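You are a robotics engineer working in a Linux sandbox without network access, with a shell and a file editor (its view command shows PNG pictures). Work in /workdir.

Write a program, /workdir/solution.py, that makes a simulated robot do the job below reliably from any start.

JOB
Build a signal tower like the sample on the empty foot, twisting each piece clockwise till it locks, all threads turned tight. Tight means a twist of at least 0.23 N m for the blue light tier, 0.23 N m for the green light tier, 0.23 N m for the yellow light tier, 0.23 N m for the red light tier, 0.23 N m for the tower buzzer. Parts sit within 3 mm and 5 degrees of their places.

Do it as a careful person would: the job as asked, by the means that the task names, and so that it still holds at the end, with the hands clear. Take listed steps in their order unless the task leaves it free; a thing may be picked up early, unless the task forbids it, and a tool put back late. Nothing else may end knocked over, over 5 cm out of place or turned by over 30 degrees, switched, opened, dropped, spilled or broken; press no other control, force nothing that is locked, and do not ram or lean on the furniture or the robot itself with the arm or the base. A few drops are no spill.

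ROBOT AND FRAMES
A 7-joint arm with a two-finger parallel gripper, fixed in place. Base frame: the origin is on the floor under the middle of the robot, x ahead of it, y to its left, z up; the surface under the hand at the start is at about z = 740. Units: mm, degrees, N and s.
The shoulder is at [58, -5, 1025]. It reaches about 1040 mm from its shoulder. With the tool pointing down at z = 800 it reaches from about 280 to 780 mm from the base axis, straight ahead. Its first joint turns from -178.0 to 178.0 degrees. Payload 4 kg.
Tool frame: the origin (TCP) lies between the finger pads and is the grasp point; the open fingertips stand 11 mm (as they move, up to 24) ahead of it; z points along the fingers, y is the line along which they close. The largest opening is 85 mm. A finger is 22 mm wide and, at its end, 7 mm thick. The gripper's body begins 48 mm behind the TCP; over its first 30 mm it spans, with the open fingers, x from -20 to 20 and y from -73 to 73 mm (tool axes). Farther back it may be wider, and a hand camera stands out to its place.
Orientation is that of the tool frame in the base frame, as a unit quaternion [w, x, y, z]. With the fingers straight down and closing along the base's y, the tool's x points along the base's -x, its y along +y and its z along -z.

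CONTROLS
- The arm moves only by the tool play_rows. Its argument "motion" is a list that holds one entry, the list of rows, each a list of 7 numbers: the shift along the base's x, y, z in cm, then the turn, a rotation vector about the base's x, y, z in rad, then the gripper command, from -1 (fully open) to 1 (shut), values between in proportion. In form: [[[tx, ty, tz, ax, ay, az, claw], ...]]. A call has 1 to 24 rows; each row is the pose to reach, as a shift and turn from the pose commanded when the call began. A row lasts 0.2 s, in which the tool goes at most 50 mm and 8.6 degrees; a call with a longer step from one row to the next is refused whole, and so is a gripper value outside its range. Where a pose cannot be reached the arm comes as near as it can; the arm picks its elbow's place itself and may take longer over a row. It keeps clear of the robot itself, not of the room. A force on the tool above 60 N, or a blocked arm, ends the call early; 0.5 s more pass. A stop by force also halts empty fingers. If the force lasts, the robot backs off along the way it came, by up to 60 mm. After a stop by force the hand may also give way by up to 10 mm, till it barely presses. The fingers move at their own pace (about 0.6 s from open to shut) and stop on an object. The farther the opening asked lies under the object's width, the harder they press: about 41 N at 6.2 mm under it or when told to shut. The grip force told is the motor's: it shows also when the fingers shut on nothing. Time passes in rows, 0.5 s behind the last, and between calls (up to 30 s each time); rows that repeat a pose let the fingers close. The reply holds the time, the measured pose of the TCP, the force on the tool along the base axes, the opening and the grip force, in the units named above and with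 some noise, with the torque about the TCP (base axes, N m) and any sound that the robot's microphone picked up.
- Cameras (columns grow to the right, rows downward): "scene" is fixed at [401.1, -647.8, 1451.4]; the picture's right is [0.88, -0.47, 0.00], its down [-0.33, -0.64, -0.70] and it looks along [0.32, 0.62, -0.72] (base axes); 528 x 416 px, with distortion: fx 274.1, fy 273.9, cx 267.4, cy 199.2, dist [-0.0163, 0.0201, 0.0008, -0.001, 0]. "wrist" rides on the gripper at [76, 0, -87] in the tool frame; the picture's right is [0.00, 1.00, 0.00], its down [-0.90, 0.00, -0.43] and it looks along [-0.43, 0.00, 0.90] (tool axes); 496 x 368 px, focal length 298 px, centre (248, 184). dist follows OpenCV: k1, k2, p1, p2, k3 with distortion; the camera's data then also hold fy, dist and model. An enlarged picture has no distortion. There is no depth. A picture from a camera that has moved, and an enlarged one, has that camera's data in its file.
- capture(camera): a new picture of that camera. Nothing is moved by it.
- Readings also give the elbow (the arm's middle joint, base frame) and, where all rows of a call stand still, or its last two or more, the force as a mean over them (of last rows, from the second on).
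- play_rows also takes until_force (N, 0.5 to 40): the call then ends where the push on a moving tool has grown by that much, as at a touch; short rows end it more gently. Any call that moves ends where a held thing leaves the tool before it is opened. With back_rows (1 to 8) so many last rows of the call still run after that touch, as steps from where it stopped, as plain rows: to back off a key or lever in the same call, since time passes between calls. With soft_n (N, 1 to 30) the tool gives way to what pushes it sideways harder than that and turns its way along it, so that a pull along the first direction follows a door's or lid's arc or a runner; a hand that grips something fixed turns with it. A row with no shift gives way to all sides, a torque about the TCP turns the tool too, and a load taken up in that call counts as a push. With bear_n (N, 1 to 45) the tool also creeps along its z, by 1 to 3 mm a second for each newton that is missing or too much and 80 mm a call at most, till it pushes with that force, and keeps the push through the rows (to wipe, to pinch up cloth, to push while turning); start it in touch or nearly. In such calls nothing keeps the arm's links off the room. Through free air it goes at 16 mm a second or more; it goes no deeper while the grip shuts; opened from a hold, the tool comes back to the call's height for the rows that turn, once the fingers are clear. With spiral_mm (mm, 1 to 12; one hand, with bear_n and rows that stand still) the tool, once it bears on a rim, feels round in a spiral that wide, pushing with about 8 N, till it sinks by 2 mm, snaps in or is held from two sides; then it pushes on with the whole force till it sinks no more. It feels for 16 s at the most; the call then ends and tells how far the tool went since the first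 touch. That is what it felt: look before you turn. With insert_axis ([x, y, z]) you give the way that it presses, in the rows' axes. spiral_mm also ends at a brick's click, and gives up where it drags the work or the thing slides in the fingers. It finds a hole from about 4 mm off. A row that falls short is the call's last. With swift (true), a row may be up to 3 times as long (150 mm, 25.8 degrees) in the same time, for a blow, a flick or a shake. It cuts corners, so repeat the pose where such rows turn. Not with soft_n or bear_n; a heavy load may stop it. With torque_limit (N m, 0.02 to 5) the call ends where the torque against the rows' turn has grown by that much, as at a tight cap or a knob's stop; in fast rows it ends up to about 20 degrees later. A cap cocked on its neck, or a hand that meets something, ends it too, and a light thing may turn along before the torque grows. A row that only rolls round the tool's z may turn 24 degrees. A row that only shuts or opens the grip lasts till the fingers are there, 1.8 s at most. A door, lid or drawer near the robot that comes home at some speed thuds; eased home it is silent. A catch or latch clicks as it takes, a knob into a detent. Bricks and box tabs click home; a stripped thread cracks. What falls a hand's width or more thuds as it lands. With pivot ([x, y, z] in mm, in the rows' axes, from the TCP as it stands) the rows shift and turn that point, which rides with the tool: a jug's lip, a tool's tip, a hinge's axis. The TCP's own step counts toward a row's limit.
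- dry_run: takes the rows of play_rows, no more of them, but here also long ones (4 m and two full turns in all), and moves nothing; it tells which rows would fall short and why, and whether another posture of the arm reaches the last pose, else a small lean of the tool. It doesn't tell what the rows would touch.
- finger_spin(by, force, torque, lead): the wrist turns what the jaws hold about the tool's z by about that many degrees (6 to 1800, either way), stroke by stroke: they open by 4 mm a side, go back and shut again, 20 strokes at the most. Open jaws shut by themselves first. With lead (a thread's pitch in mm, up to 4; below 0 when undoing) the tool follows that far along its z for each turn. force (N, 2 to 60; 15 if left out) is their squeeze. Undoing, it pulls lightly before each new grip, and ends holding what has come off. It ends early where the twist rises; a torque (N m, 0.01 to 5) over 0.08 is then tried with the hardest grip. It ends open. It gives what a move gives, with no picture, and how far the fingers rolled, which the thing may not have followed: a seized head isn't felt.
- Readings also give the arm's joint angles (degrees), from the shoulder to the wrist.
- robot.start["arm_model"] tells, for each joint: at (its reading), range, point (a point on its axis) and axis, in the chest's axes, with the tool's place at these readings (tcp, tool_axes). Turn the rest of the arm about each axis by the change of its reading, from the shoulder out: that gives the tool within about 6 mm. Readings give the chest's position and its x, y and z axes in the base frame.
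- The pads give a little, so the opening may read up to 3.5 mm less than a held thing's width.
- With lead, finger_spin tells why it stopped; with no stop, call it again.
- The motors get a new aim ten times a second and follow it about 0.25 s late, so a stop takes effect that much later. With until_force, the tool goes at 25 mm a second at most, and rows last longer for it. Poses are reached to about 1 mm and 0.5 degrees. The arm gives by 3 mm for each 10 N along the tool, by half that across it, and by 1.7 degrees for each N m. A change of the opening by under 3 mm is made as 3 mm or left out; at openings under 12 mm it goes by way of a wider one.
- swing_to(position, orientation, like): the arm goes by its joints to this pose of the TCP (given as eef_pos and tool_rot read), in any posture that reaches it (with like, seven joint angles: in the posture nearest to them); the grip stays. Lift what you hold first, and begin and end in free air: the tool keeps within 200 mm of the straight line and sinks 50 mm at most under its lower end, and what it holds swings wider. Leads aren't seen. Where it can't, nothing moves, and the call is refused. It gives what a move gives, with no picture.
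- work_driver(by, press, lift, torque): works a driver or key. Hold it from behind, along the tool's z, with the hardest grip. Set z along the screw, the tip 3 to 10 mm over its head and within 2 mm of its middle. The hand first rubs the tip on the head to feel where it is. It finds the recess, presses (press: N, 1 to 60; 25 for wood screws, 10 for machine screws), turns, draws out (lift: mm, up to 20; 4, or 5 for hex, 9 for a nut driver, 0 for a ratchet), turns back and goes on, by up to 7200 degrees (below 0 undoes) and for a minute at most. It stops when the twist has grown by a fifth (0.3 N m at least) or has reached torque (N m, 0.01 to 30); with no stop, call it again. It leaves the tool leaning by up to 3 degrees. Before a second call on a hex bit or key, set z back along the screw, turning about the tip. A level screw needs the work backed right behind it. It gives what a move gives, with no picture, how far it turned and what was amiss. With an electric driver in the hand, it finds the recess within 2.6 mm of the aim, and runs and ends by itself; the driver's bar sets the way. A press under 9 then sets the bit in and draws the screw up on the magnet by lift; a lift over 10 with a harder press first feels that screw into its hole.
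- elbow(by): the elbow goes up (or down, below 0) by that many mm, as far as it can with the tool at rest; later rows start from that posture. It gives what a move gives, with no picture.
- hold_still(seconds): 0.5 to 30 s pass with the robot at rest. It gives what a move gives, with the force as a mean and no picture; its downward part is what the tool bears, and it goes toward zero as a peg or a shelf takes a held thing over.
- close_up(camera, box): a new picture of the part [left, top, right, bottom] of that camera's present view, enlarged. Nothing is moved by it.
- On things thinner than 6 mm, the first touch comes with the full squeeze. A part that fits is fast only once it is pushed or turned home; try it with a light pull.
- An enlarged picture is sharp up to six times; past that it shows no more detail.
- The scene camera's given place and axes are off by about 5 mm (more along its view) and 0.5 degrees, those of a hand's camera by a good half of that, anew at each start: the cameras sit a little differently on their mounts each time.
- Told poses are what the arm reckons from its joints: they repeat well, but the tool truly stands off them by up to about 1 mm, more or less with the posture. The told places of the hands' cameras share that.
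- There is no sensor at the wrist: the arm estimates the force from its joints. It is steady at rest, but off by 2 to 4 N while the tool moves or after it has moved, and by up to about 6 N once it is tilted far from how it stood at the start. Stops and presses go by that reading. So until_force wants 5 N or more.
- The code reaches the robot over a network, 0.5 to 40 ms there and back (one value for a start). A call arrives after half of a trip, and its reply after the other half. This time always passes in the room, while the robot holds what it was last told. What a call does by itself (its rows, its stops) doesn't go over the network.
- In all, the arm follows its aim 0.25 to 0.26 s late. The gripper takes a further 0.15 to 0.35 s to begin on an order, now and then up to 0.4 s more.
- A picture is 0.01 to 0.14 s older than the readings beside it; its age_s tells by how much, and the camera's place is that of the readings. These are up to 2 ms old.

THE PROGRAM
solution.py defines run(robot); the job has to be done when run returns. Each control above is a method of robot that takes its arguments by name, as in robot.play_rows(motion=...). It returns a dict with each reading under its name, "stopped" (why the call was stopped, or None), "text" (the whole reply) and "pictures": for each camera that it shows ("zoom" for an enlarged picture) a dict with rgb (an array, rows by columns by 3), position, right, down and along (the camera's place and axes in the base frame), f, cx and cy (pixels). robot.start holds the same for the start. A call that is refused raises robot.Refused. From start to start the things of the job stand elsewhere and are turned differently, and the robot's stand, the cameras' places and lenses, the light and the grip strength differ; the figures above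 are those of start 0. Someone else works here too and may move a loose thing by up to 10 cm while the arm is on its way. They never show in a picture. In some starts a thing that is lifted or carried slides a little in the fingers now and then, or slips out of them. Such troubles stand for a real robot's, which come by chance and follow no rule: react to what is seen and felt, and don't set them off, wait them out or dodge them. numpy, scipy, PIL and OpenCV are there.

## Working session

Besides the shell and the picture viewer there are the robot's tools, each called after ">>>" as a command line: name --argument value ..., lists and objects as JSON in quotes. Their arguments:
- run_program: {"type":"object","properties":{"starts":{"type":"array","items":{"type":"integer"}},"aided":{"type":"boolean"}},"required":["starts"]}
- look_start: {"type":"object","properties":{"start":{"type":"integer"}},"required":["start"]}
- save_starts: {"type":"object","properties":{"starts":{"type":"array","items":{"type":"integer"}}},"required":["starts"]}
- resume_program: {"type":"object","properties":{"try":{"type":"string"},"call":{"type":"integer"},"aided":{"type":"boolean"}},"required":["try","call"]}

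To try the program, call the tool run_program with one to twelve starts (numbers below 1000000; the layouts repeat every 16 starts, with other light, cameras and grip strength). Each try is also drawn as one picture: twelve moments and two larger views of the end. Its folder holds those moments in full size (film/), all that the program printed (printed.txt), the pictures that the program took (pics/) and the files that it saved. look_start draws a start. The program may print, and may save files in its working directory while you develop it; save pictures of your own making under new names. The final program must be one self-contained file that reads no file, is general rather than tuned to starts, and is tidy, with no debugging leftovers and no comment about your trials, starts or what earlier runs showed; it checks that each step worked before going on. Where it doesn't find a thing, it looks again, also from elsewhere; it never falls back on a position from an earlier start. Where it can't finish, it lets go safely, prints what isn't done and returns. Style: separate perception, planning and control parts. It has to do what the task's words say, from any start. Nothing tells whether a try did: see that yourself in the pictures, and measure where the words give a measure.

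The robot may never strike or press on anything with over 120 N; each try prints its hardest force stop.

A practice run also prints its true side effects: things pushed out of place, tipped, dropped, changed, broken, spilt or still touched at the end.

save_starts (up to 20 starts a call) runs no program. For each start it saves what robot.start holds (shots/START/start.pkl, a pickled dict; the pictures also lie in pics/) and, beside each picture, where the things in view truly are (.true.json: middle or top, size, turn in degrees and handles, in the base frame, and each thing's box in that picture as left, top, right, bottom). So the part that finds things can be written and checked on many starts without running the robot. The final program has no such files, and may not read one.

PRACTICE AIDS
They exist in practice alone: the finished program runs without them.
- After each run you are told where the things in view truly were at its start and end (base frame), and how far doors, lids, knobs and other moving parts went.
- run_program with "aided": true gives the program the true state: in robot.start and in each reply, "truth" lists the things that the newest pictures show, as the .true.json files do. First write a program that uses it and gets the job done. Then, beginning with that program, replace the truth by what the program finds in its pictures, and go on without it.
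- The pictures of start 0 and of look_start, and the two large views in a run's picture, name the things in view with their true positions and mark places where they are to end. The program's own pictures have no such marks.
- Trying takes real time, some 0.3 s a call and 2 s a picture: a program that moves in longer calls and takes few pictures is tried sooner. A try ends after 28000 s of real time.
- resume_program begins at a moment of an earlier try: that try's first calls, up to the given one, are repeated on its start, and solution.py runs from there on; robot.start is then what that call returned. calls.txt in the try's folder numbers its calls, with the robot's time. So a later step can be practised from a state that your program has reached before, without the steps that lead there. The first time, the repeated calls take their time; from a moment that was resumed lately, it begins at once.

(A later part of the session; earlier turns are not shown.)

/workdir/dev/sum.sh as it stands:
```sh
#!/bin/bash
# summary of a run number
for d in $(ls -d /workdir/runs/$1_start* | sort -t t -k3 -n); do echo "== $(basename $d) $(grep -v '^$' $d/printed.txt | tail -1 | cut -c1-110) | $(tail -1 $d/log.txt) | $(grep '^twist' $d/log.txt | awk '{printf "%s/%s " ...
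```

>>> run_program --starts '[33,36,41,42,43,44,45,46,47,48,49,50]' --aided true

```text
start 33: the program ran to its end; ended at 469 s after 334 calls; force stops 0; side effects: none; picture: runs/025_start33/film.png
truly, at the start (base frame, mm): blue light tier middle [64.0, -631.0, 762.0], turned 92.0 degrees; green light tier middle [167.0, -494.0, 762.0], turned 114.0 degrees; yellow light tier middle [322.0, -640.0, 762.0], turned -140.0 degrees; red light tier middle [221.0, -746.0, 762.0], turned 145.0 degrees; tower buzzer middle [503.0, -532.0, 754.0], turned -157.0 degrees
truly, at the end (base frame, mm): blue light tier middle [220.0, -598.0, 806.0], turned -27.0 degrees; green light tier middle [220.0, -598.0, 844.0], turned 66.0 degrees; yellow light tier middle [220.0, -598.0, 883.0], turned 36.0 degrees; red light tier middle [220.0, -598.0, 921.0], turned 103.0 degrees; tower buzzer middle [220.0, -598.0, 951.0], turned 60.0 degrees; white light tier middle [-30.0, -578.0, 762.0], turned 180.0 degrees
The tower is built and tight: blue, green, yellow, red, buzzer

start 36: the program ran to its end; ended at 496 s after 335 calls; force stops 0; side effects: none; picture: runs/025_start36/film.png
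truly, at the start (base frame, mm): blue light tier middle [785.0, 34.0, 762.0], turned 157.0 degrees; green light tier middle [694.0, -182.0, 762.0], turned -52.0 degrees; yellow light tier middle [611.0, -128.0, 762.0], turned -81.0 degrees; red light tier middle [877.0, 160.0, 762.0], turned 47.0 degrees; tower buzzer middle [654.0, 285.0, 754.0], turned 40.0 degrees; white light tier middle [628.0, -280.0, 762.0], turned -90.0 degrees
truly, at the end (base frame, mm): blue light tier middle [648.0, -30.0, 806.0], turned -94.0 degrees; green light tier middle [648.0, -30.0, 844.0], turned -73.0 degrees; yellow light tier middle [648.0, -30.0, 883.0], turned 73.0 degrees; red light tier middle [648.0, -30.0, 921.0], turned 94.0 degrees; tower buzzer middle [648.0, -30.0, 951.0], turned 151.0 degrees; white light tier middle [628.0, -280.0, 762.0], turned -90.0 degrees
The tower is built and tight: blue, green, yellow, red, buzzer

start 41: the program ran to its end; ended at 534 s after 371 calls; force stops 0; side effects: none; picture: runs/025_start41/film.png
truly, at the start (base frame, mm): blue light tier middle [765.0, 23.0, 762.0], turned 109.0 degrees; green light tier middle [475.0, 302.0, 762.0], turned 95.0 degrees; yellow light tier middle [742.0, 242.0, 762.0], turned -22.0 degrees; red light tier middle [562.0, 300.0, 762.0], turned 103.0 degrees; tower buzzer middle [608.0, 404.0, 754.0], turned 9.0 degrees; white light tier middle [628.0, -80.0, 762.0], turned -90.0 degrees
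truly, at the end (base frame, mm): blue light tier middle [648.0, 170.0, 806.0], turned -37.0 degrees; green light tier middle [648.0, 170.0, 844.0], turned 39.0 degrees; yellow light tier middle [648.0, 170.0, 883.0], turned -143.0 degrees; red light tier middle [648.0, 170.0, 921.0], turned -167.0 degrees; tower buzzer middle [648.0, 170.0, 951.0], turned 69.0 degrees; white light tier middle [628.0, -80.0, 762.0], turned -90.0 degrees
The tower is built and tight: blue, green, yellow, red, buzzer

start 42: the program ran to its end; ended at 468 s after 350 calls; force stops 0; side effects: none; picture: runs/025_start42/film.png
truly, at the start (base frame, mm): blue light tier middle [640.0, -107.0, 762.0], turned -71.0 degrees; green light tier middle [567.0, 177.0, 762.0], turned 167.0 degrees; yellow light tier middle [535.0, 4.0, 762.0], turned -43.0 degrees; red light tier middle [742.0, -86.0, 762.0], turned 113.0 degrees; tower buzzer middle [690.0, 137.0, 754.0], turned 40.0 degrees; white light tier middle [628.0, -230.0, 762.0], turned -90.0 degrees
truly, at the end (base frame, mm): blue light tier middle [648.0, 20.0, 806.0], turned 93.0 degrees; green light tier middle [648.0, 20.0, 844.0], turned 114.0 degrees; yellow light tier middle [648.0, 20.0, 883.0], turned -129.0 degrees; red light tier middle [648.0, 20.0, 921.0], turned 86.0 degrees; tower buzzer middle [648.0, 20.0, 951.0], turned 114.0 degrees; white light tier middle [628.0, -230.0, 762.0], turned -90.0 degrees
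The tower is built and tight: blue, green, yellow, red, buzzer

start 43: the program ran to its end; ended at 627 s after 442 calls; force stops 0; side effects: none; picture: runs/025_start43/film.png
truly, at the start (base frame, mm): blue light tier middle [847.0, -90.0, 762.0], turned -114.0 degrees; green light tier middle [754.0, 121.0, 762.0], turned 107.0 degrees; yellow light tier middle [572.0, 39.0, 762.0], turned 19.0 degrees; red light tier middle [614.0, -274.0, 762.0], turned 25.0 degrees; tower buzzer middle [730.0, -49.0, 754.0], turned -175.0 degrees; white light tier middle [628.0, -380.0, 762.0], turned -90.0 degrees
truly, at the end (base frame, mm): blue light tier middle [648.0, -130.0, 806.0], turned -104.0 degrees; green light tier middle [648.0, -130.0, 844.0], turned 38.0 degrees; yellow light tier middle [648.0, -130.0, 883.0], turned 54.0 degrees; red light tier middle [648.0, -130.0, 921.0], turned -60.0 degrees; tower buzzer middle [648.0, -130.0, 951.0], turned -151.0 degrees
The tower is built and tight: blue, green, yellow, red, buzzer

start 44: the program ran to its end; ended at 458 s after 322 calls; force stops 0; side effects: none; picture: runs/025_start44/film.png
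truly, at the start (base frame, mm): blue light tier middle [445.0, -138.0, 762.0], turned 114.0 degrees; green light tier middle [694.0, 137.0, 762.0], turned -118.0 degrees; yellow light tier middle [750.0, -303.0, 762.0], turned -102.0 degrees; red light tier middle [786.0, 5.0, 762.0], turned 83.0 degrees; tower buzzer middle [476.0, 81.0, 754.0], turned -40.0 degrees; white light tier middle [628.0, -280.0, 762.0], turned -90.0 degrees
truly, at the end (base frame, mm): blue light tier middle [648.0, -30.0, 806.0], turned -72.0 degrees; green light tier middle [648.0, -30.0, 844.0], turned -168.0 degrees; yellow light tier middle [648.0, -30.0, 883.0], turned -53.0 degrees; red light tier middle [648.0, -30.0, 921.0], turned 18.0 degrees; tower buzzer middle [648.0, -30.0, 951.0], turned 71.0 degrees; white light tier middle [628.0, -280.0, 762.0], turned -90.0 degrees
The tower is built and tight: blue, green, yellow, red, buzzer

start 45: the program ran to its end; ended at 472 s after 306 calls; force stops 0; side effects: none; picture: runs/025_start45/film.png
truly, at the start (base frame, mm): blue light tier middle [610.0, -234.0, 762.0], turned -180.0 degrees; green light tier middle [789.0, 57.0, 762.0], turned -79.0 degrees; yellow light tier middle [872.0, -93.0, 762.0], turned -39.0 degrees; red light tier middle [639.0, 61.0, 762.0], turned -174.0 degrees; tower buzzer middle [571.0, -108.0, 754.0], turned 62.0 degrees
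truly, at the end (base frame, mm): blue light tier middle [698.0, -80.0, 806.0], turned -166.0 degrees; green light tier middle [698.0, -80.0, 844.0], turned -125.0 degrees; yellow light tier middle [522.0, -280.0, 762.0], turned 177.0 degrees; red light tier middle [639.0, 61.0, 762.0], turned -174.0 degrees; tower buzzer middle [572.0, -105.0, 754.0], turned 61.0 degrees; white light tier middle [678.0, -330.0, 762.0], turned -90.0 degrees
Stopped (yellow: stopped in row 7: the held thing left the tool; the commanded pose is now the measured one). Not done: yellow, red, buzzer.

start 46: the program ran to its end; ended at 544 s after 380 calls; force stops 0; side effects: none; picture: runs/025_start46/film.png
truly, at the start (base frame, mm): blue light tier middle [111.0, -542.0, 762.0], turned 79.0 degrees; green light tier middle [384.0, -605.0, 762.0], turned 151.0 degrees; yellow light tier middle [0.0, -660.0, 762.0], turned 58.0 degrees; red light tier middle [351.0, -775.0, 762.0], turned -162.0 degrees; tower buzzer middle [507.0, -532.0, 754.0], turned -98.0 degrees; white light tier middle [-80.0, -628.0, 762.0], turned 180.0 degrees
truly, at the end (base frame, mm): blue light tier middle [170.0, -648.0, 806.0], turned 56.0 degrees; green light tier middle [170.0, -648.0, 844.0], turned 98.0 degrees; yellow light tier middle [170.0, -648.0, 883.0], turned -9.0 degrees; red light tier middle [170.0, -648.0, 921.0], turned -87.0 degrees; tower buzzer middle [170.0, -648.0, 951.0], turned -64.0 degrees; white light tier middle [-80.0, -628.0, 762.0], turned 180.0 degrees
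The tower is built and tight: blue, green, yellow, red, buzzer

start 47: the program ran to its end; ended at 570 s after 390 calls; force stops 0; side effects: none; picture: runs/025_start47/film.png
truly, at the start (base frame, mm): blue light tier middle [719.0, -286.0, 762.0], turned 48.0 degrees; green light tier middle [877.0, -54.0, 762.0], turned -49.0 degrees; yellow light tier middle [498.0, -67.0, 762.0], turned -13.0 degrees; red light tier middle [781.0, 83.0, 762.0], turned -118.0 degrees; tower buzzer middle [487.0, 195.0, 754.0], turned 109.0 degrees
truly, at the end (base frame, mm): blue light tier middle [648.0, -80.0, 806.0], turned -121.0 degrees; green light tier middle [648.0, -80.0, 844.0], turned -58.0 degrees; yellow light tier middle [648.0, -80.0, 883.0], turned 35.0 degrees; red light tier middle [648.0, -80.0, 921.0], turned 103.0 degrees; tower buzzer middle [648.0, -80.0, 951.0], turned 130.0 degrees
The tower is built and tight: blue, green, yellow, red, buzzer

start 48: the program ran to its end; ended at 532 s after 374 calls; force stops 0; side effects: none; picture: runs/025_start48/film.png
truly, at the start (base frame, mm): blue light tier middle [566.0, -130.0, 762.0], turned 157.0 degrees; green light tier middle [608.0, 119.0, 762.0], turned 22.0 degrees; yellow light tier middle [666.0, -373.0, 762.0], turned 163.0 degrees; red light tier middle [716.0, 66.0, 762.0], turned 69.0 degrees; tower buzzer middle [784.0, -12.0, 754.0], turned -173.0 degrees; white light tier middle [628.0, -280.0, 762.0], turned -90.0 degrees
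truly, at the end (base frame, mm): blue light tier middle [648.0, -30.0, 806.0], turned 121.0 degrees; green light tier middle [648.0, -30.0, 844.0], turned -28.0 degrees; yellow light tier middle [648.0, -30.0, 883.0], turned -136.0 degrees; red light tier middle [648.0, -30.0, 921.0], turned 175.0 degrees; tower buzzer middle [648.0, -30.0, 951.0], turned -119.0 degrees; white light tier middle [627.0, -276.0, 762.0], turned -91.0 degrees
The tower is built and tight: blue, green, yellow, red, buzzer

start 49: the program ran to its end; ended at 600 s after 395 calls; force stops 0; side effects: none; picture: runs/025_start49/film.png
truly, at the start (base frame, mm): blue light tier middle [64.0, -631.0, 762.0], turned 92.0 degrees; green light tier middle [167.0, -494.0, 762.0], turned 114.0 degrees; yellow light tier middle [322.0, -640.0, 762.0], turned -140.0 degrees; red light tier middle [221.0, -746.0, 762.0], turned 145.0 degrees; tower buzzer middle [503.0, -532.0, 754.0], turned -157.0 degrees
truly, at the end (base frame, mm): blue light tier middle [220.0, -598.0, 806.0], turned 129.0 degrees; green light tier middle [220.0, -598.0, 844.0], turned 82.0 degrees; yellow light tier middle [220.0, -598.0, 883.0], turned 127.0 degrees; red light tier middle [220.0, -598.0, 921.0], turned -144.0 degrees; tower buzzer middle [220.0, -598.0, 951.0], turned 37.0 degrees; white light tier middle [-30.0, -578.0, 762.0], turned 180.0 degrees
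The tower is built and tight: blue, green, yellow, red, buzzer

start 50: the program ran to its end; ended at 528 s after 360 calls; force stops 0; side effects: none; picture: runs/025_start50/film.png
truly, at the start (base frame, mm): blue light tier middle [437.0, 5.0, 762.0], turned -180.0 degrees; green light tier middle [745.0, -15.0, 762.0], turned -12.0 degrees; yellow light tier middle [616.0, -87.0, 762.0], turned -119.0 degrees; red light tier middle [540.0, 112.0, 762.0], turned 63.0 degrees; tower buzzer middle [632.0, 344.0, 754.0], turned -122.0 degrees; white light tier middle [628.0, -180.0, 762.0], turned -90.0 degrees
truly, at the end (base frame, mm): blue light tier middle [648.0, 70.0, 806.0], turned 61.0 degrees; green light tier middle [648.0, 70.0, 844.0], turned 22.0 degrees; yellow light tier middle [648.0, 70.0, 883.0], turned -85.0 degrees; red light tier middle [648.0, 70.0, 921.0], turned -104.0 degrees; tower buzzer middle [648.0, 70.0, 951.0], turned 54.0 degrees; white light tier middle [628.0, -180.0, 762.0], turned -90.0 degrees
The tower is built and tight: blue, green, yellow, red, buzzer
```

```bash
cd /workdir && ls && cat mk.sh && wc -l src/*.py && dev/sum.sh 025 200 | head -150
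```

```text
dev
mk.sh
pics
runs
shots
solution.py
src
start0
#!/bin/bash
cd /workdir; cat src/p[0-9]*.py > solution.py
if [ -n "$1" ]; then cat src/dev_tail.py >> solution.py; fi
if [ -n "$1" ] && [ "$1" != dev ]; then cat src/dev_$1.py >> solution.py; fi
python3 -c "import ast;ast.parse(open('solution.py').read())"
   22 src/dev_drop.py
   11 src/dev_over.py
   37 src/dev_tail.py
  138 src/p0_head.py
  155 src/p1_perception.py
  259 src/p2_perception.py
  274 src/p3_planning.py
  119 src/p4_control.py
  376 src/p5_job.py
 1391 total
== 025_start33 The tower is built and tight: blue, green, yellow, red, buzzer | grip force 31.4 calls 334 | 91.0/0.66 91.75/0.74 91.0/1.06 92.5/0.6 91.75/0.51 
DROP blue
      truth 42 blu (95, -645, 836, -16, 30)
      truth 43 blu (106, -653, 836, -59, 45)
      truth 44 blu (57, -610, 762, 147, 180)
TROUBLE blue dropped for practice
put down blue [  74.  -440.4  765.9] [ 1. -0.  0.] 122 60
      truth 58 blu (52, -440, 828, 87, 90)
      truth 59 blu (52, -440, 765, 88, 90)
      truth 60 blu (53, -432, 765, -91, 90)
put down blue [  52.  -440.1  784.9] [0. 0. 1.] 122 60
DROP yellow
      truth 153 yel (315, -656, 883, 132, 33)
      truth 154 yel (311, -659, 835, 100, 43)
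      truth 155 yel (403, -594, 765, 128, 90)
TROUBLE yellow dropped for practice
not there None
put down yellow [ 382.3 -494.7  765.9] [0.9 0.5 0. ] 90 0
      truth 173 yel (368, -519, 825, -86, 91)
      truth 174 yel (363, -506, 825, -58, 90)
      truth 175 yel (363, -506, 765, -58, 91)
put down yellow [ 363.5 -506.1  784.9] [0. 0. 1.] -115 60
      truth 184 yel (366, -506, 823, 179, 42)
DROP red
      truth 232 red (239, -764, 834, 111, 32)
TROUBLE red dropped for practice
DROP buzzer
      truth 290 buz (341, -604, 822, 155, 49)
TROUBLE buzzer dropped for practice
== 025_start36 The tower is built and tight: blue, green, yellow, red, buzzer | grip force 31.0 calls 335 | 91.0/0.66 91.75/0.65 91.75/0.73 91.75/0.94 91.0/0.64 
DROP blue
      truth 39 blu (658, 58, 832, 47, 34)
      truth 40 blu (752, 10, 845, 12, 43)
      truth 41 blu (766, -35, 762, -108, 180)
TROUBLE blue dropped for practice
put down blue [634.4 134.  740.7] [ 0.  0. -1.] 0 0
      truth 55 blu (634, 133, 822, -91, 180)
      truth 56 blu (634, 134, 762, -92, 180)
put down blue [555.5 215.1 765.7] [-0.4  0.9  0. ] 117 60
      truth 65 blu (598, 170, 825, -13, 128)
      truth 66 blu (565, 195, 827, 20, 90)
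      truth 67 blu (565, 195, 765, 21, 90)
      truth 68 blu (562, 193, 765, 21, 90)
put down blue [563.5 194.6 784.7] [0. 0. 1.] 117 60
DROP yellow
      truth 162 yel (618, -137, 842, -96, 45)
      truth 163 yel (610, -148, 765, -51, 90)
TROUBLE yellow dropped for practice
put down yellow [ 523.4 -158.5  784.7] [0. 0. 1.] 119 60
      truth 178 yel (566, -156, 823, -10, 47)
DROP red
      truth 229 red (490, 77, 845, 114, 33)
      truth 230 red (844, 141, 848, -164, 68)
TROUBLE red dropped for practice
DROP buzzer
      truth 288 buz (648, 104, 837, -46, 45)
      truth 289 buz (644, 76, 840, -57, 51)
TROUBLE buzzer dropped for practice
== 025_start41 The tower is built and tight: blue, green, yellow, red, buzzer | grip force 24.7 calls 371 | 91.75/0.64 91.0/0.57 91.75/0.81 92.5/0.74 91.75/0.86 
not there None
DROP blue
      truth 54 blu (699, 111, 835, 14, 49)
      truth 55 blu (698, 112, 835, 9, 51)
      truth 56 blu (498, 89, 765, -43, 90)
TROUBLE blue dropped for practice
      truth 57 blu (327, 250, 765, 137, 90)
      truth 58 blu (254, 319, 765, -43, 90)
      truth 59 blu (251, 321, 765, -43, 90)
put down blue [461.4 179.7 784.6] [0. 0. 1.] 122 60
DROP yellow
      truth 158 yel (753, 229, 845, -49, 37)
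      truth 159 yel (658, 248, 762, -124, 180)
TROUBLE yellow dropped for practice
put down yellow [461.3 179.7 740.6] [ 0.  0. -1.] 0 18
      truth 172 yel (461, 181, 822, -2, 179)
      truth 173 yel (461, 181, 762, -3, 180)
put down yellow [452.4 199.8 765.6] [-0.4  0.9  0. ] 122 60
      truth 182 yel (467, 183, 826, 103, 126)
      truth 183 yel (462, 180, 826, -156, 90)
      truth 184 yel (461, 180, 765, -156, 90)
put down yellow [461.3 179.7 784.6] [0. 0. 1.] 122 60
DROP red
      truth 245 red (582, 306, 847, 19, 39)
      truth 247 red (540, 365, 762, 51, 180)
TROUBLE red dropped for practice
      truth 260 red (540, 367, 762, 51, 180)
put down red [525.2 363.2 765.6] [ 0.6 -0.8  0. ] -115 60
      truth 261 red (526, 380, 823, -45, 138)
      truth 262 red (510, 380, 829, -139, 90)
      truth 263 red (511, 379, 825, -139, 90)
      truth 264 red (511, 379, 765, -139, 90)
put down red [511.  380.  784.6] [0. 0. 1.] -115 60
DROP buzzer
      truth 323 buz (557, 343, 826, 103, 35)
      truth 324 buz (637, 365, 839, 116, 41)
TROUBLE buzzer dropped for practice
== 025_start42 The tower is built and tight: blue, green, yellow, red, buzzer | grip force 26.6 calls 350 | 90.25/0.65 91.75/0.65 91.0/0.7 94.75/0.68 92.5/0.71 
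DROP blue
      truth 46 blu (651, -97, 838, -180, 28)
      truth 47 blu (651, -95, 842, 144, 37)
      truth 48 blu (647, -77, 765, -172, 90)
TROUBLE blue dropped for practice
put down blue [ 535.3 -119.3  784.8] [0. 0. 1.] 119 60
DROP yellow
      truth 143 yel (508, 15, 840, 45, 40)
      truth 144 yel (543, 22, 842, 72, 53)
      truth 145 yel (502, 70, 762, 6, 180)
TROUBLE yellow dropped for practice
put down yellow [489.7  97.3 765.8] [-0.2  1.   0. ] 122 60
      truth 159 yel (495, 76, 827, 32, 101)
      truth 160 yel (494, 76, 826, 11, 90)
      truth 161 yel (493, 76, 765, 9, 90)
      truth 162 yel (483, 75, 765, -170, 90)
put down yellow [493.4  75.6 784.8] [0. 0. 1.] 122 60
DROP red
      truth 219 red (695, -72, 840, 60, 36)
      truth 220 red (698, -56, 766, 69, 10)
TROUBLE red dropped for practice
      truth 248 red (699, -57, 767, 69, 12)
DROP buzzer
      truth 293 buz (715, 140, 827, 128, 45)
      truth 294 buz (719, 142, 825, 140, 52)
TROUBLE buzzer dropped for practice
== 025_start43 The tower is built and tight: blue, green, yellow, red, buzzer | grip force 23.6 calls 442 | 91.75/0.69 107.5/0.71 91.75/0.79 91.75/0.63 93.25/0.56 
DROP blue
      truth 43 blu (497, -52, 846, 163, 42)
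      truth 44 blu (854, -113, 849, 100, 72)
      truth 45 blu (735, -100, 765, -103, 90)
TROUBLE blue dropped for practice
      truth 58 blu (735, -102, 765, -103, 90)
blocked 19.367733903903236
      truth 65 blu (738, -103, 765, -103, 91)
put down blue [ 464.6 -174.5  765. ] [-0.3 -0.9  0. ] 0 0
      truth 66 blu (483, -143, 822, 164, 95)
      truth 67 blu (471, -159, 822, 164, 95)
      truth 68 blu (472, -158, 766, 164, 95)
      truth 69 blu (474, -162, 765, 159, 90)
replan [ 481.7 -140.4  765. ] [0.4 0.9 0. ]
put down blue [ 472.3 -153.9  784. ] [0. 0. 1.] -122 60
      truth 80 blu (476, -156, 824, 36, 44)
   !! 93 play_rows [496.9, -152.3, 828.3] 12.8 stopped in row 7: the held thing left the tool; the commanded pose is now the measured one ['stopped in row 7: the held thing left the tool; the commande
TROUBLE blue stopped in row 7: the held thing left the tool; the commanded pose is now the measured one
   !! 107 play_rows [472.3, -167.3, 828.6] 2.9 stopped in row 6: the held thing left the tool; the commanded pose is now the measured one ['stopped in row 6: the held thing left the tool; the commande
      truth 107 blu (504, -101, 767, -48, 155)
TROUBLE blue stopped in row 6: the held thing left the tool; the commanded pose is now the measured one
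      truth 108 blu (509, -94, 762, -49, 180)
put down blue [494.5 -73.6 765. ] [0.2 1.  0. ] 122 60
      truth 122 blu (499, -95, 824, 25, 119)
      truth 123 blu (490, -94, 825, -1, 92)
      truth 124 blu (488, -94, 765, -3, 91)
```

```bash
cd /workdir && cat src/p0_head.py src/p1_perception.py
```

```text
"""Builds a signal tower like the sample on the empty foot.

Parts: the kit and geometry helpers, perception, planning, control, and the job that ties them
together. Lengths are in mm and angles in degrees, in the robot's base frame unless noted.
"""
import contextlib
import itertools
from collections import namedtuple

import cv2
import numpy as np
from scipy.optimize import least_squares, minimize
from scipy.spatial.transform import Rotation

# ======================================================================================
# The kit, and geometry helpers
# ======================================================================================

RADIUS = 25.0           # of every piece
NECK = 6.0              # height of the threaded neck on the foot and on each tier
HOLLOW_RADIUS = 18.0    # of the socket in a piece's underside
TIER_BODY = 38.0        # a tier without its neck
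BUZZER_HEIGHT = 29.0
FOOT_HEIGHT = 50.0      # from the table to the top of the foot's neck
THREAD_TURN = 90.0      # from where the thread takes to where it locks
THREAD_DROP = 2.0       # how far a piece sinks over that turn
TABLE_Z = 740.0         # roughly; the foot gives the exact height
COLOURS = ("blue", "green", "yellow", "red")
BUZZER, FOOT, OTHER = "buzzer", "foot", "other"

# The rings on top of a piece: their radii and width, a dot in the middle, the dark field round them.
Pattern = namedtuple("Pattern", "rings width dot field")
CONTACT = Pattern(rings=(10.6,), width=2.5, dot=3.9, field=16.0)
GRILLE = Pattern(rings=(5.6, 10.6, 15.6), width=1.5, dot=0.0, field=20.0)

# A piece's bands from its underside up: where they begin and end, their radius, and what they look like.
DARK, TINTED = 1, 2
TIER_BANDS = ((0.0, 7.5, RADIUS, DARK), (7.5, 36.0, RADIUS, TINTED), (36.0, 38.0, RADIUS, DARK), (38.0, 44.0, 18.5, DARK))
BUZZER_BANDS = ((0.0, 26.0, RADIUS, DARK), (26.0, 29.0, 22.0, DARK))

UP = np.array([0.0, 0.0, 1.0])

Mark = namedtuple("Mark", "centre normal")   # the middle of a piece's top, and the way that top faces


def height_of(name):
    return {BUZZER: BUZZER_HEIGHT, FOOT: FOOT_HEIGHT}.get(name, TIER_BODY + NECK)


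def pattern_of(name):
    return GRILLE if name == BUZZER else CONTACT


def middle_of(name, mark):
    return mark.centre - mark.normal * height_of(name) / 2


def resting(name, place, axis, table_z):
    """The mark of a piece that stands, lies or stands on its head with its middle over a place."""
    rise = height_of(name) / 2 if abs(axis[2]) > 0.5 else RADIUS
    return Mark(np.r_[place[:2], table_z + rise] + axis * height_of(name) / 2, axis)


def is_upright(mark):
    return mark.normal[2] > 0.85


def is_lying(mark):
    return abs(mark.normal[2]) < 0.5


def flipped(name, mark):
    return Mark(mark.centre - height_of(name) * mark.normal, -mark.normal)


def unit(vector):
    return vector / np.linalg.norm(vector)


def wrap(angle):
    return (angle + 180.0) % 360.0 - 180.0


def turn(axis, angle):
    """Rotation matrix about a unit axis."""
    return Rotation.from_rotvec(np.radians(angle) * np.asarray(axis, float)).as_matrix()


def level(heading):
    """Horizontal unit vector."""
    return np.array([np.cos(np.radians(heading)), np.sin(np.radians(heading)), 0.0])


def heading_of(vector):
    return float(np.degrees(np.arctan2(vector[1], vector[0])))


def angle_between(a, b):
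    return float(np.degrees(np.arccos(np.clip(unit(a) @ unit(b), -1.0, 1.0))))


def turn_onto(a, b):
    """The smallest rotation that takes direction a to direction b."""
    axis = np.cross(a, b)
    if np.linalg.norm(axis) < 1e-9:
        axis = np.cross(a, np.eye(3)[np.abs(a).argmin()])
    return turn(unit(axis), angle_between(a, b))


def plane_axes(normal):
    """Two unit vectors that span the plane with this normal."""
    return turn_onto(UP, normal).T[:2]


def flat_distance(a, b):
    return float(np.hypot(a[0] - b[0], a[1] - b[1]))


class Pose(namedtuple("Pose", "pos rot")):
    """A frame: its origin, and its axes as the columns of a matrix."""

    def to_world(self, local):
        return self.pos + np.asarray(local) @ self.rot.T

    def to_local(self, point):
        return (np.asarray(point) - self.pos) @ self.rot

    def shifted(self, shift):
        return Pose(self.pos + shift, self.rot)

    def backed(self, distance):
        """Drawn back along its own z."""
        return self.shifted(-distance * self.rot[:, 2])

    def turned(self, rotation, pivot):
        return Pose(pivot + rotation @ (self.pos - pivot), rotation @ self.rot)


# ======================================================================================
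# Perception
# ======================================================================================

class View:
    """A picture with its camera's place, corrected by the mount's error (shift, rotation vector)."""

    def __init__(self, picture, mount=np.zeros(6)):
        self.rgb = np.asarray(picture["rgb"], np.float32)
        self.size = np.array(self.rgb.shape[1::-1], float)
        self.focal = float(picture["f"])
        self.middle = np.array([picture["cx"], picture["cy"]], float)
        axes = np.column_stack([picture["right"], picture["down"], picture["along"]])
        self.told = Pose(np.array(picture["position"], float), Rotation.from_matrix(axes).as_matrix())
        self.pose = mounted(self.told, mount)

    def project(self, points):
        local = self.pose.to_local(points)
        return self.middle + self.focal * local[..., :2] / np.maximum(local[..., 2:], 1e-3)

    def shows(self, points, margin=0.0):
        pixels = self.project(points)
        return np.all((pixels > margin) & (pixels < self.size - margin), axis=-1)

    def rays(self, pixels):
        flat = (np.asarray(pixels) - self.middle) / self.focal
        return np.concatenate([flat, np.ones_like(flat[..., :1])], axis=-1) @ self.pose.rot.T

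    def on_plane(self, pixels, origin, normal):
        rays = self.rays(pixels)
        return self.pose.pos + rays * ((origin - self.pose.pos) @ normal / (rays @ normal))[..., None]

    def sample(self, points, image=None):
        """The picture's values (or those of an image like it) at a grid of points; 0 outside."""
        pixels = np.clip(self.project(points) - 0.5, -9.0, 9999.0).astype(np.float32)
        return cv2.remap(self.rgb if image is None else image, pixels[..., 0], pixels[..., 1], cv2.INTER_LINEAR)

    def pixel_size(self, point):
        return np.linalg.norm(point - self.pose.pos) / self.focal


def mounted(told, mount):
    return Pose(told.to_world(mount[:3]), told.rot @ Rotation.from_rotvec(mount[3:]).as_matrix())


def plane_grid(origin, normal, half, step):
    steps = np.arange(-round(half / step), round(half / step) + 1) * step
    first, second = plane_axes(normal)
    return origin + steps[:, None, None] * first + steps[None, :, None] * second


def peaks(score, threshold, apart):
    """Indices of the local maxima above a threshold, best first."""
    highest = cv2.dilate(score, np.ones((apart, apart), np.uint8))
    found = np.argwhere((score >= highest) & (score > threshold))
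    return sorted(map(tuple, found), key=lambda index: -score[index])


# ---- The ring patterns ----------------------------------------------------------------

def match_pattern(view, origin, normal, pattern, reach, step=0.5, threshold=0.45):
    """Points of a plane, within reach of its origin, where the picture looks like the pattern."""
    radii = np.linalg.norm(plane_grid(np.zeros(3), UP, pattern.field, step), axis=-1)
    ideal = (radii < pattern.dot).astype(np.float32)
    for ring in pattern.rings:
        ideal[np.abs(radii - ring) < pattern.width / 2] = 1.0
    ideal = cv2.GaussianBlur(ideal, (0, 0), max(0.6, 0.6 * view.pixel_size(origin)) / step)
    inside = (radii < pattern.field).astype(np.float32)
    count = inside.sum()
    ideal = inside * (ideal - (ideal * inside).sum() / count)
    ideal /= np.linalg.norm(ideal)

    grid = plane_grid(origin, normal, reach + pattern.field, step)
    flat = np.log(view.sample(grid, np.ascontiguousarray(view.rgb[..., 0])) + 10.0)
    flat = cv2.GaussianBlur(flat, (0, 0), 0.4 / step) - 4.0
    spread = cv2.filter2D(flat * flat, -1, inside) - cv2.filter2D(flat, -1, inside) ** 2 / count
    score = cv2.filter2D(flat, -1, ideal) / np.sqrt(np.maximum(spread, 0.0) + 4e-4 * count)
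    score[np.linalg.norm(grid - origin, axis=-1) > reach] = 0.0
    return [grid[index] for index in peaks(score, threshold, int(30 / step))]


def trace_rings(view, mark, pattern):
    """Pixels along the middle of each ring near a supposed mark, and each one's ring radius."""
    angles = np.linspace(0.0, 2 * np.pi, 72, endpoint=False)
    spokes = np.column_stack([np.cos(angles), np.sin(angles)]) @ plane_axes(mark.normal)
    across = np.linspace(-1.0, 1.0, 33) * (pattern.width + 1.0)
    red = cv2.GaussianBlur(view.rgb[..., 0], (0, 0), 1.0)
    pixels, radii = [], []
    for ring in pattern.rings:
        points = mark.centre + spokes[:, None] * (ring + across)[:, None]
        profile = view.sample(points, red)
        floor, top = np.percentile(profile, 15, axis=1)[:, None], profile.max(axis=1)[:, None]
        weight = np.clip((profile - floor) / (top - floor + 1e-6), 0.3, 0.7) - 0.3
        ridge = (top[:, 0] > 1.15 * floor[:, 0] + 2.0) & (weight[:, [0, -1]].max(axis=1) < 0.1)
        ridge &= view.shows(points, 1.0).all(axis=1)
        offset = weight[ridge] @ across / weight[ridge].sum(axis=1)
        pixels.append(view.project(mark.centre + spokes[ridge] * (ring + offset)[:, None]))
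        radii.append(np.full(ridge.sum(), ring))
    return np.concatenate(pixels), np.concatenate(radii)


def fit_mark(view, mark, pattern, free_tilt=False):
    """Refines a supposed mark from the shape and size of its rings; None if they aren't there.

    A ring looks the same with the mirrored tilt, so the tilt is freed last and has to stay near the supposed one.
    """
    needed, supposed = 0.6 * 72 * len(pattern.rings), mark.normal
    for unknowns in (3, 3, 5, 5, 5) if free_tilt else (3, 3, 3, 3):
        pixels, radii = trace_rings(view, mark, pattern)
        if len(radii) < 0.4 * needed:
            return None
        axes = plane_axes(mark.normal)

        def moved(change):
            return Mark(mark.centre + change[:3], unit(mark.normal + change[3:] @ axes[:len(change) - 3]))

        def misfit(change):
            centre, normal = moved(change)
            return np.linalg.norm(view.on_plane(pixels, centre, normal) - centre, axis=1) - radii

        fit = least_squares(misfit, np.zeros(unknowns), loss="soft_l1", f_scale=0.1, max_nfev=40)
        mark = moved(fit.x)
    return mark if np.sum(np.abs(fit.fun) < 0.3) >= needed and angle_between(mark.normal, supposed) < 25.0 else None


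def find_mark(view, origin, normal, pattern, reach, free_tilt=False, rises=(0.0,)):
    """The mark nearest to the origin, in or near the planes that lie by the rises above it."""
    for middle in origin + np.outer(rises, normal):
        spots = match_pattern(view, middle, normal, pattern, reach, threshold=0.3)[:4]
        for spot in sorted(spots, key=lambda spot: np.linalg.norm(spot - middle)):
            mark = fit_mark(view, Mark(spot, normal), pattern, free_tilt)
            if mark is not None and np.linalg.norm(mark.centre - spot) < 30.0:
                return mark
    return None


def solve_mount(sightings):
    """The hand camera's mounting error, and the place of a fixed mark that it saw from several poses.

    Each sighting is the camera's told pose and the mark's place in the camera's own frame.
    """
    def misfit(unknown):
        errors = [unknown[:3] / 3.0, unknown[3:6] / np.radians(0.4)]
        for told, seen in sightings:
            error = mounted(told, unknown[:6]).to_local(unknown[6:]) - seen
            distance = np.linalg.norm(seen)
            along = error @ seen / distance
            errors += [(error - along * seen / distance) / (0.1 + 0.001 * distance), [along / (0.006 * distance)]]
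        return np.concatenate(errors)

    told, seen = sightings[-1]
    unknown = least_squares(misfit, np.r_[np.zeros(6), told.to_world(seen)], loss="soft_l1", x_scale="jac").x
    return unknown[:6], unknown[6:]
```

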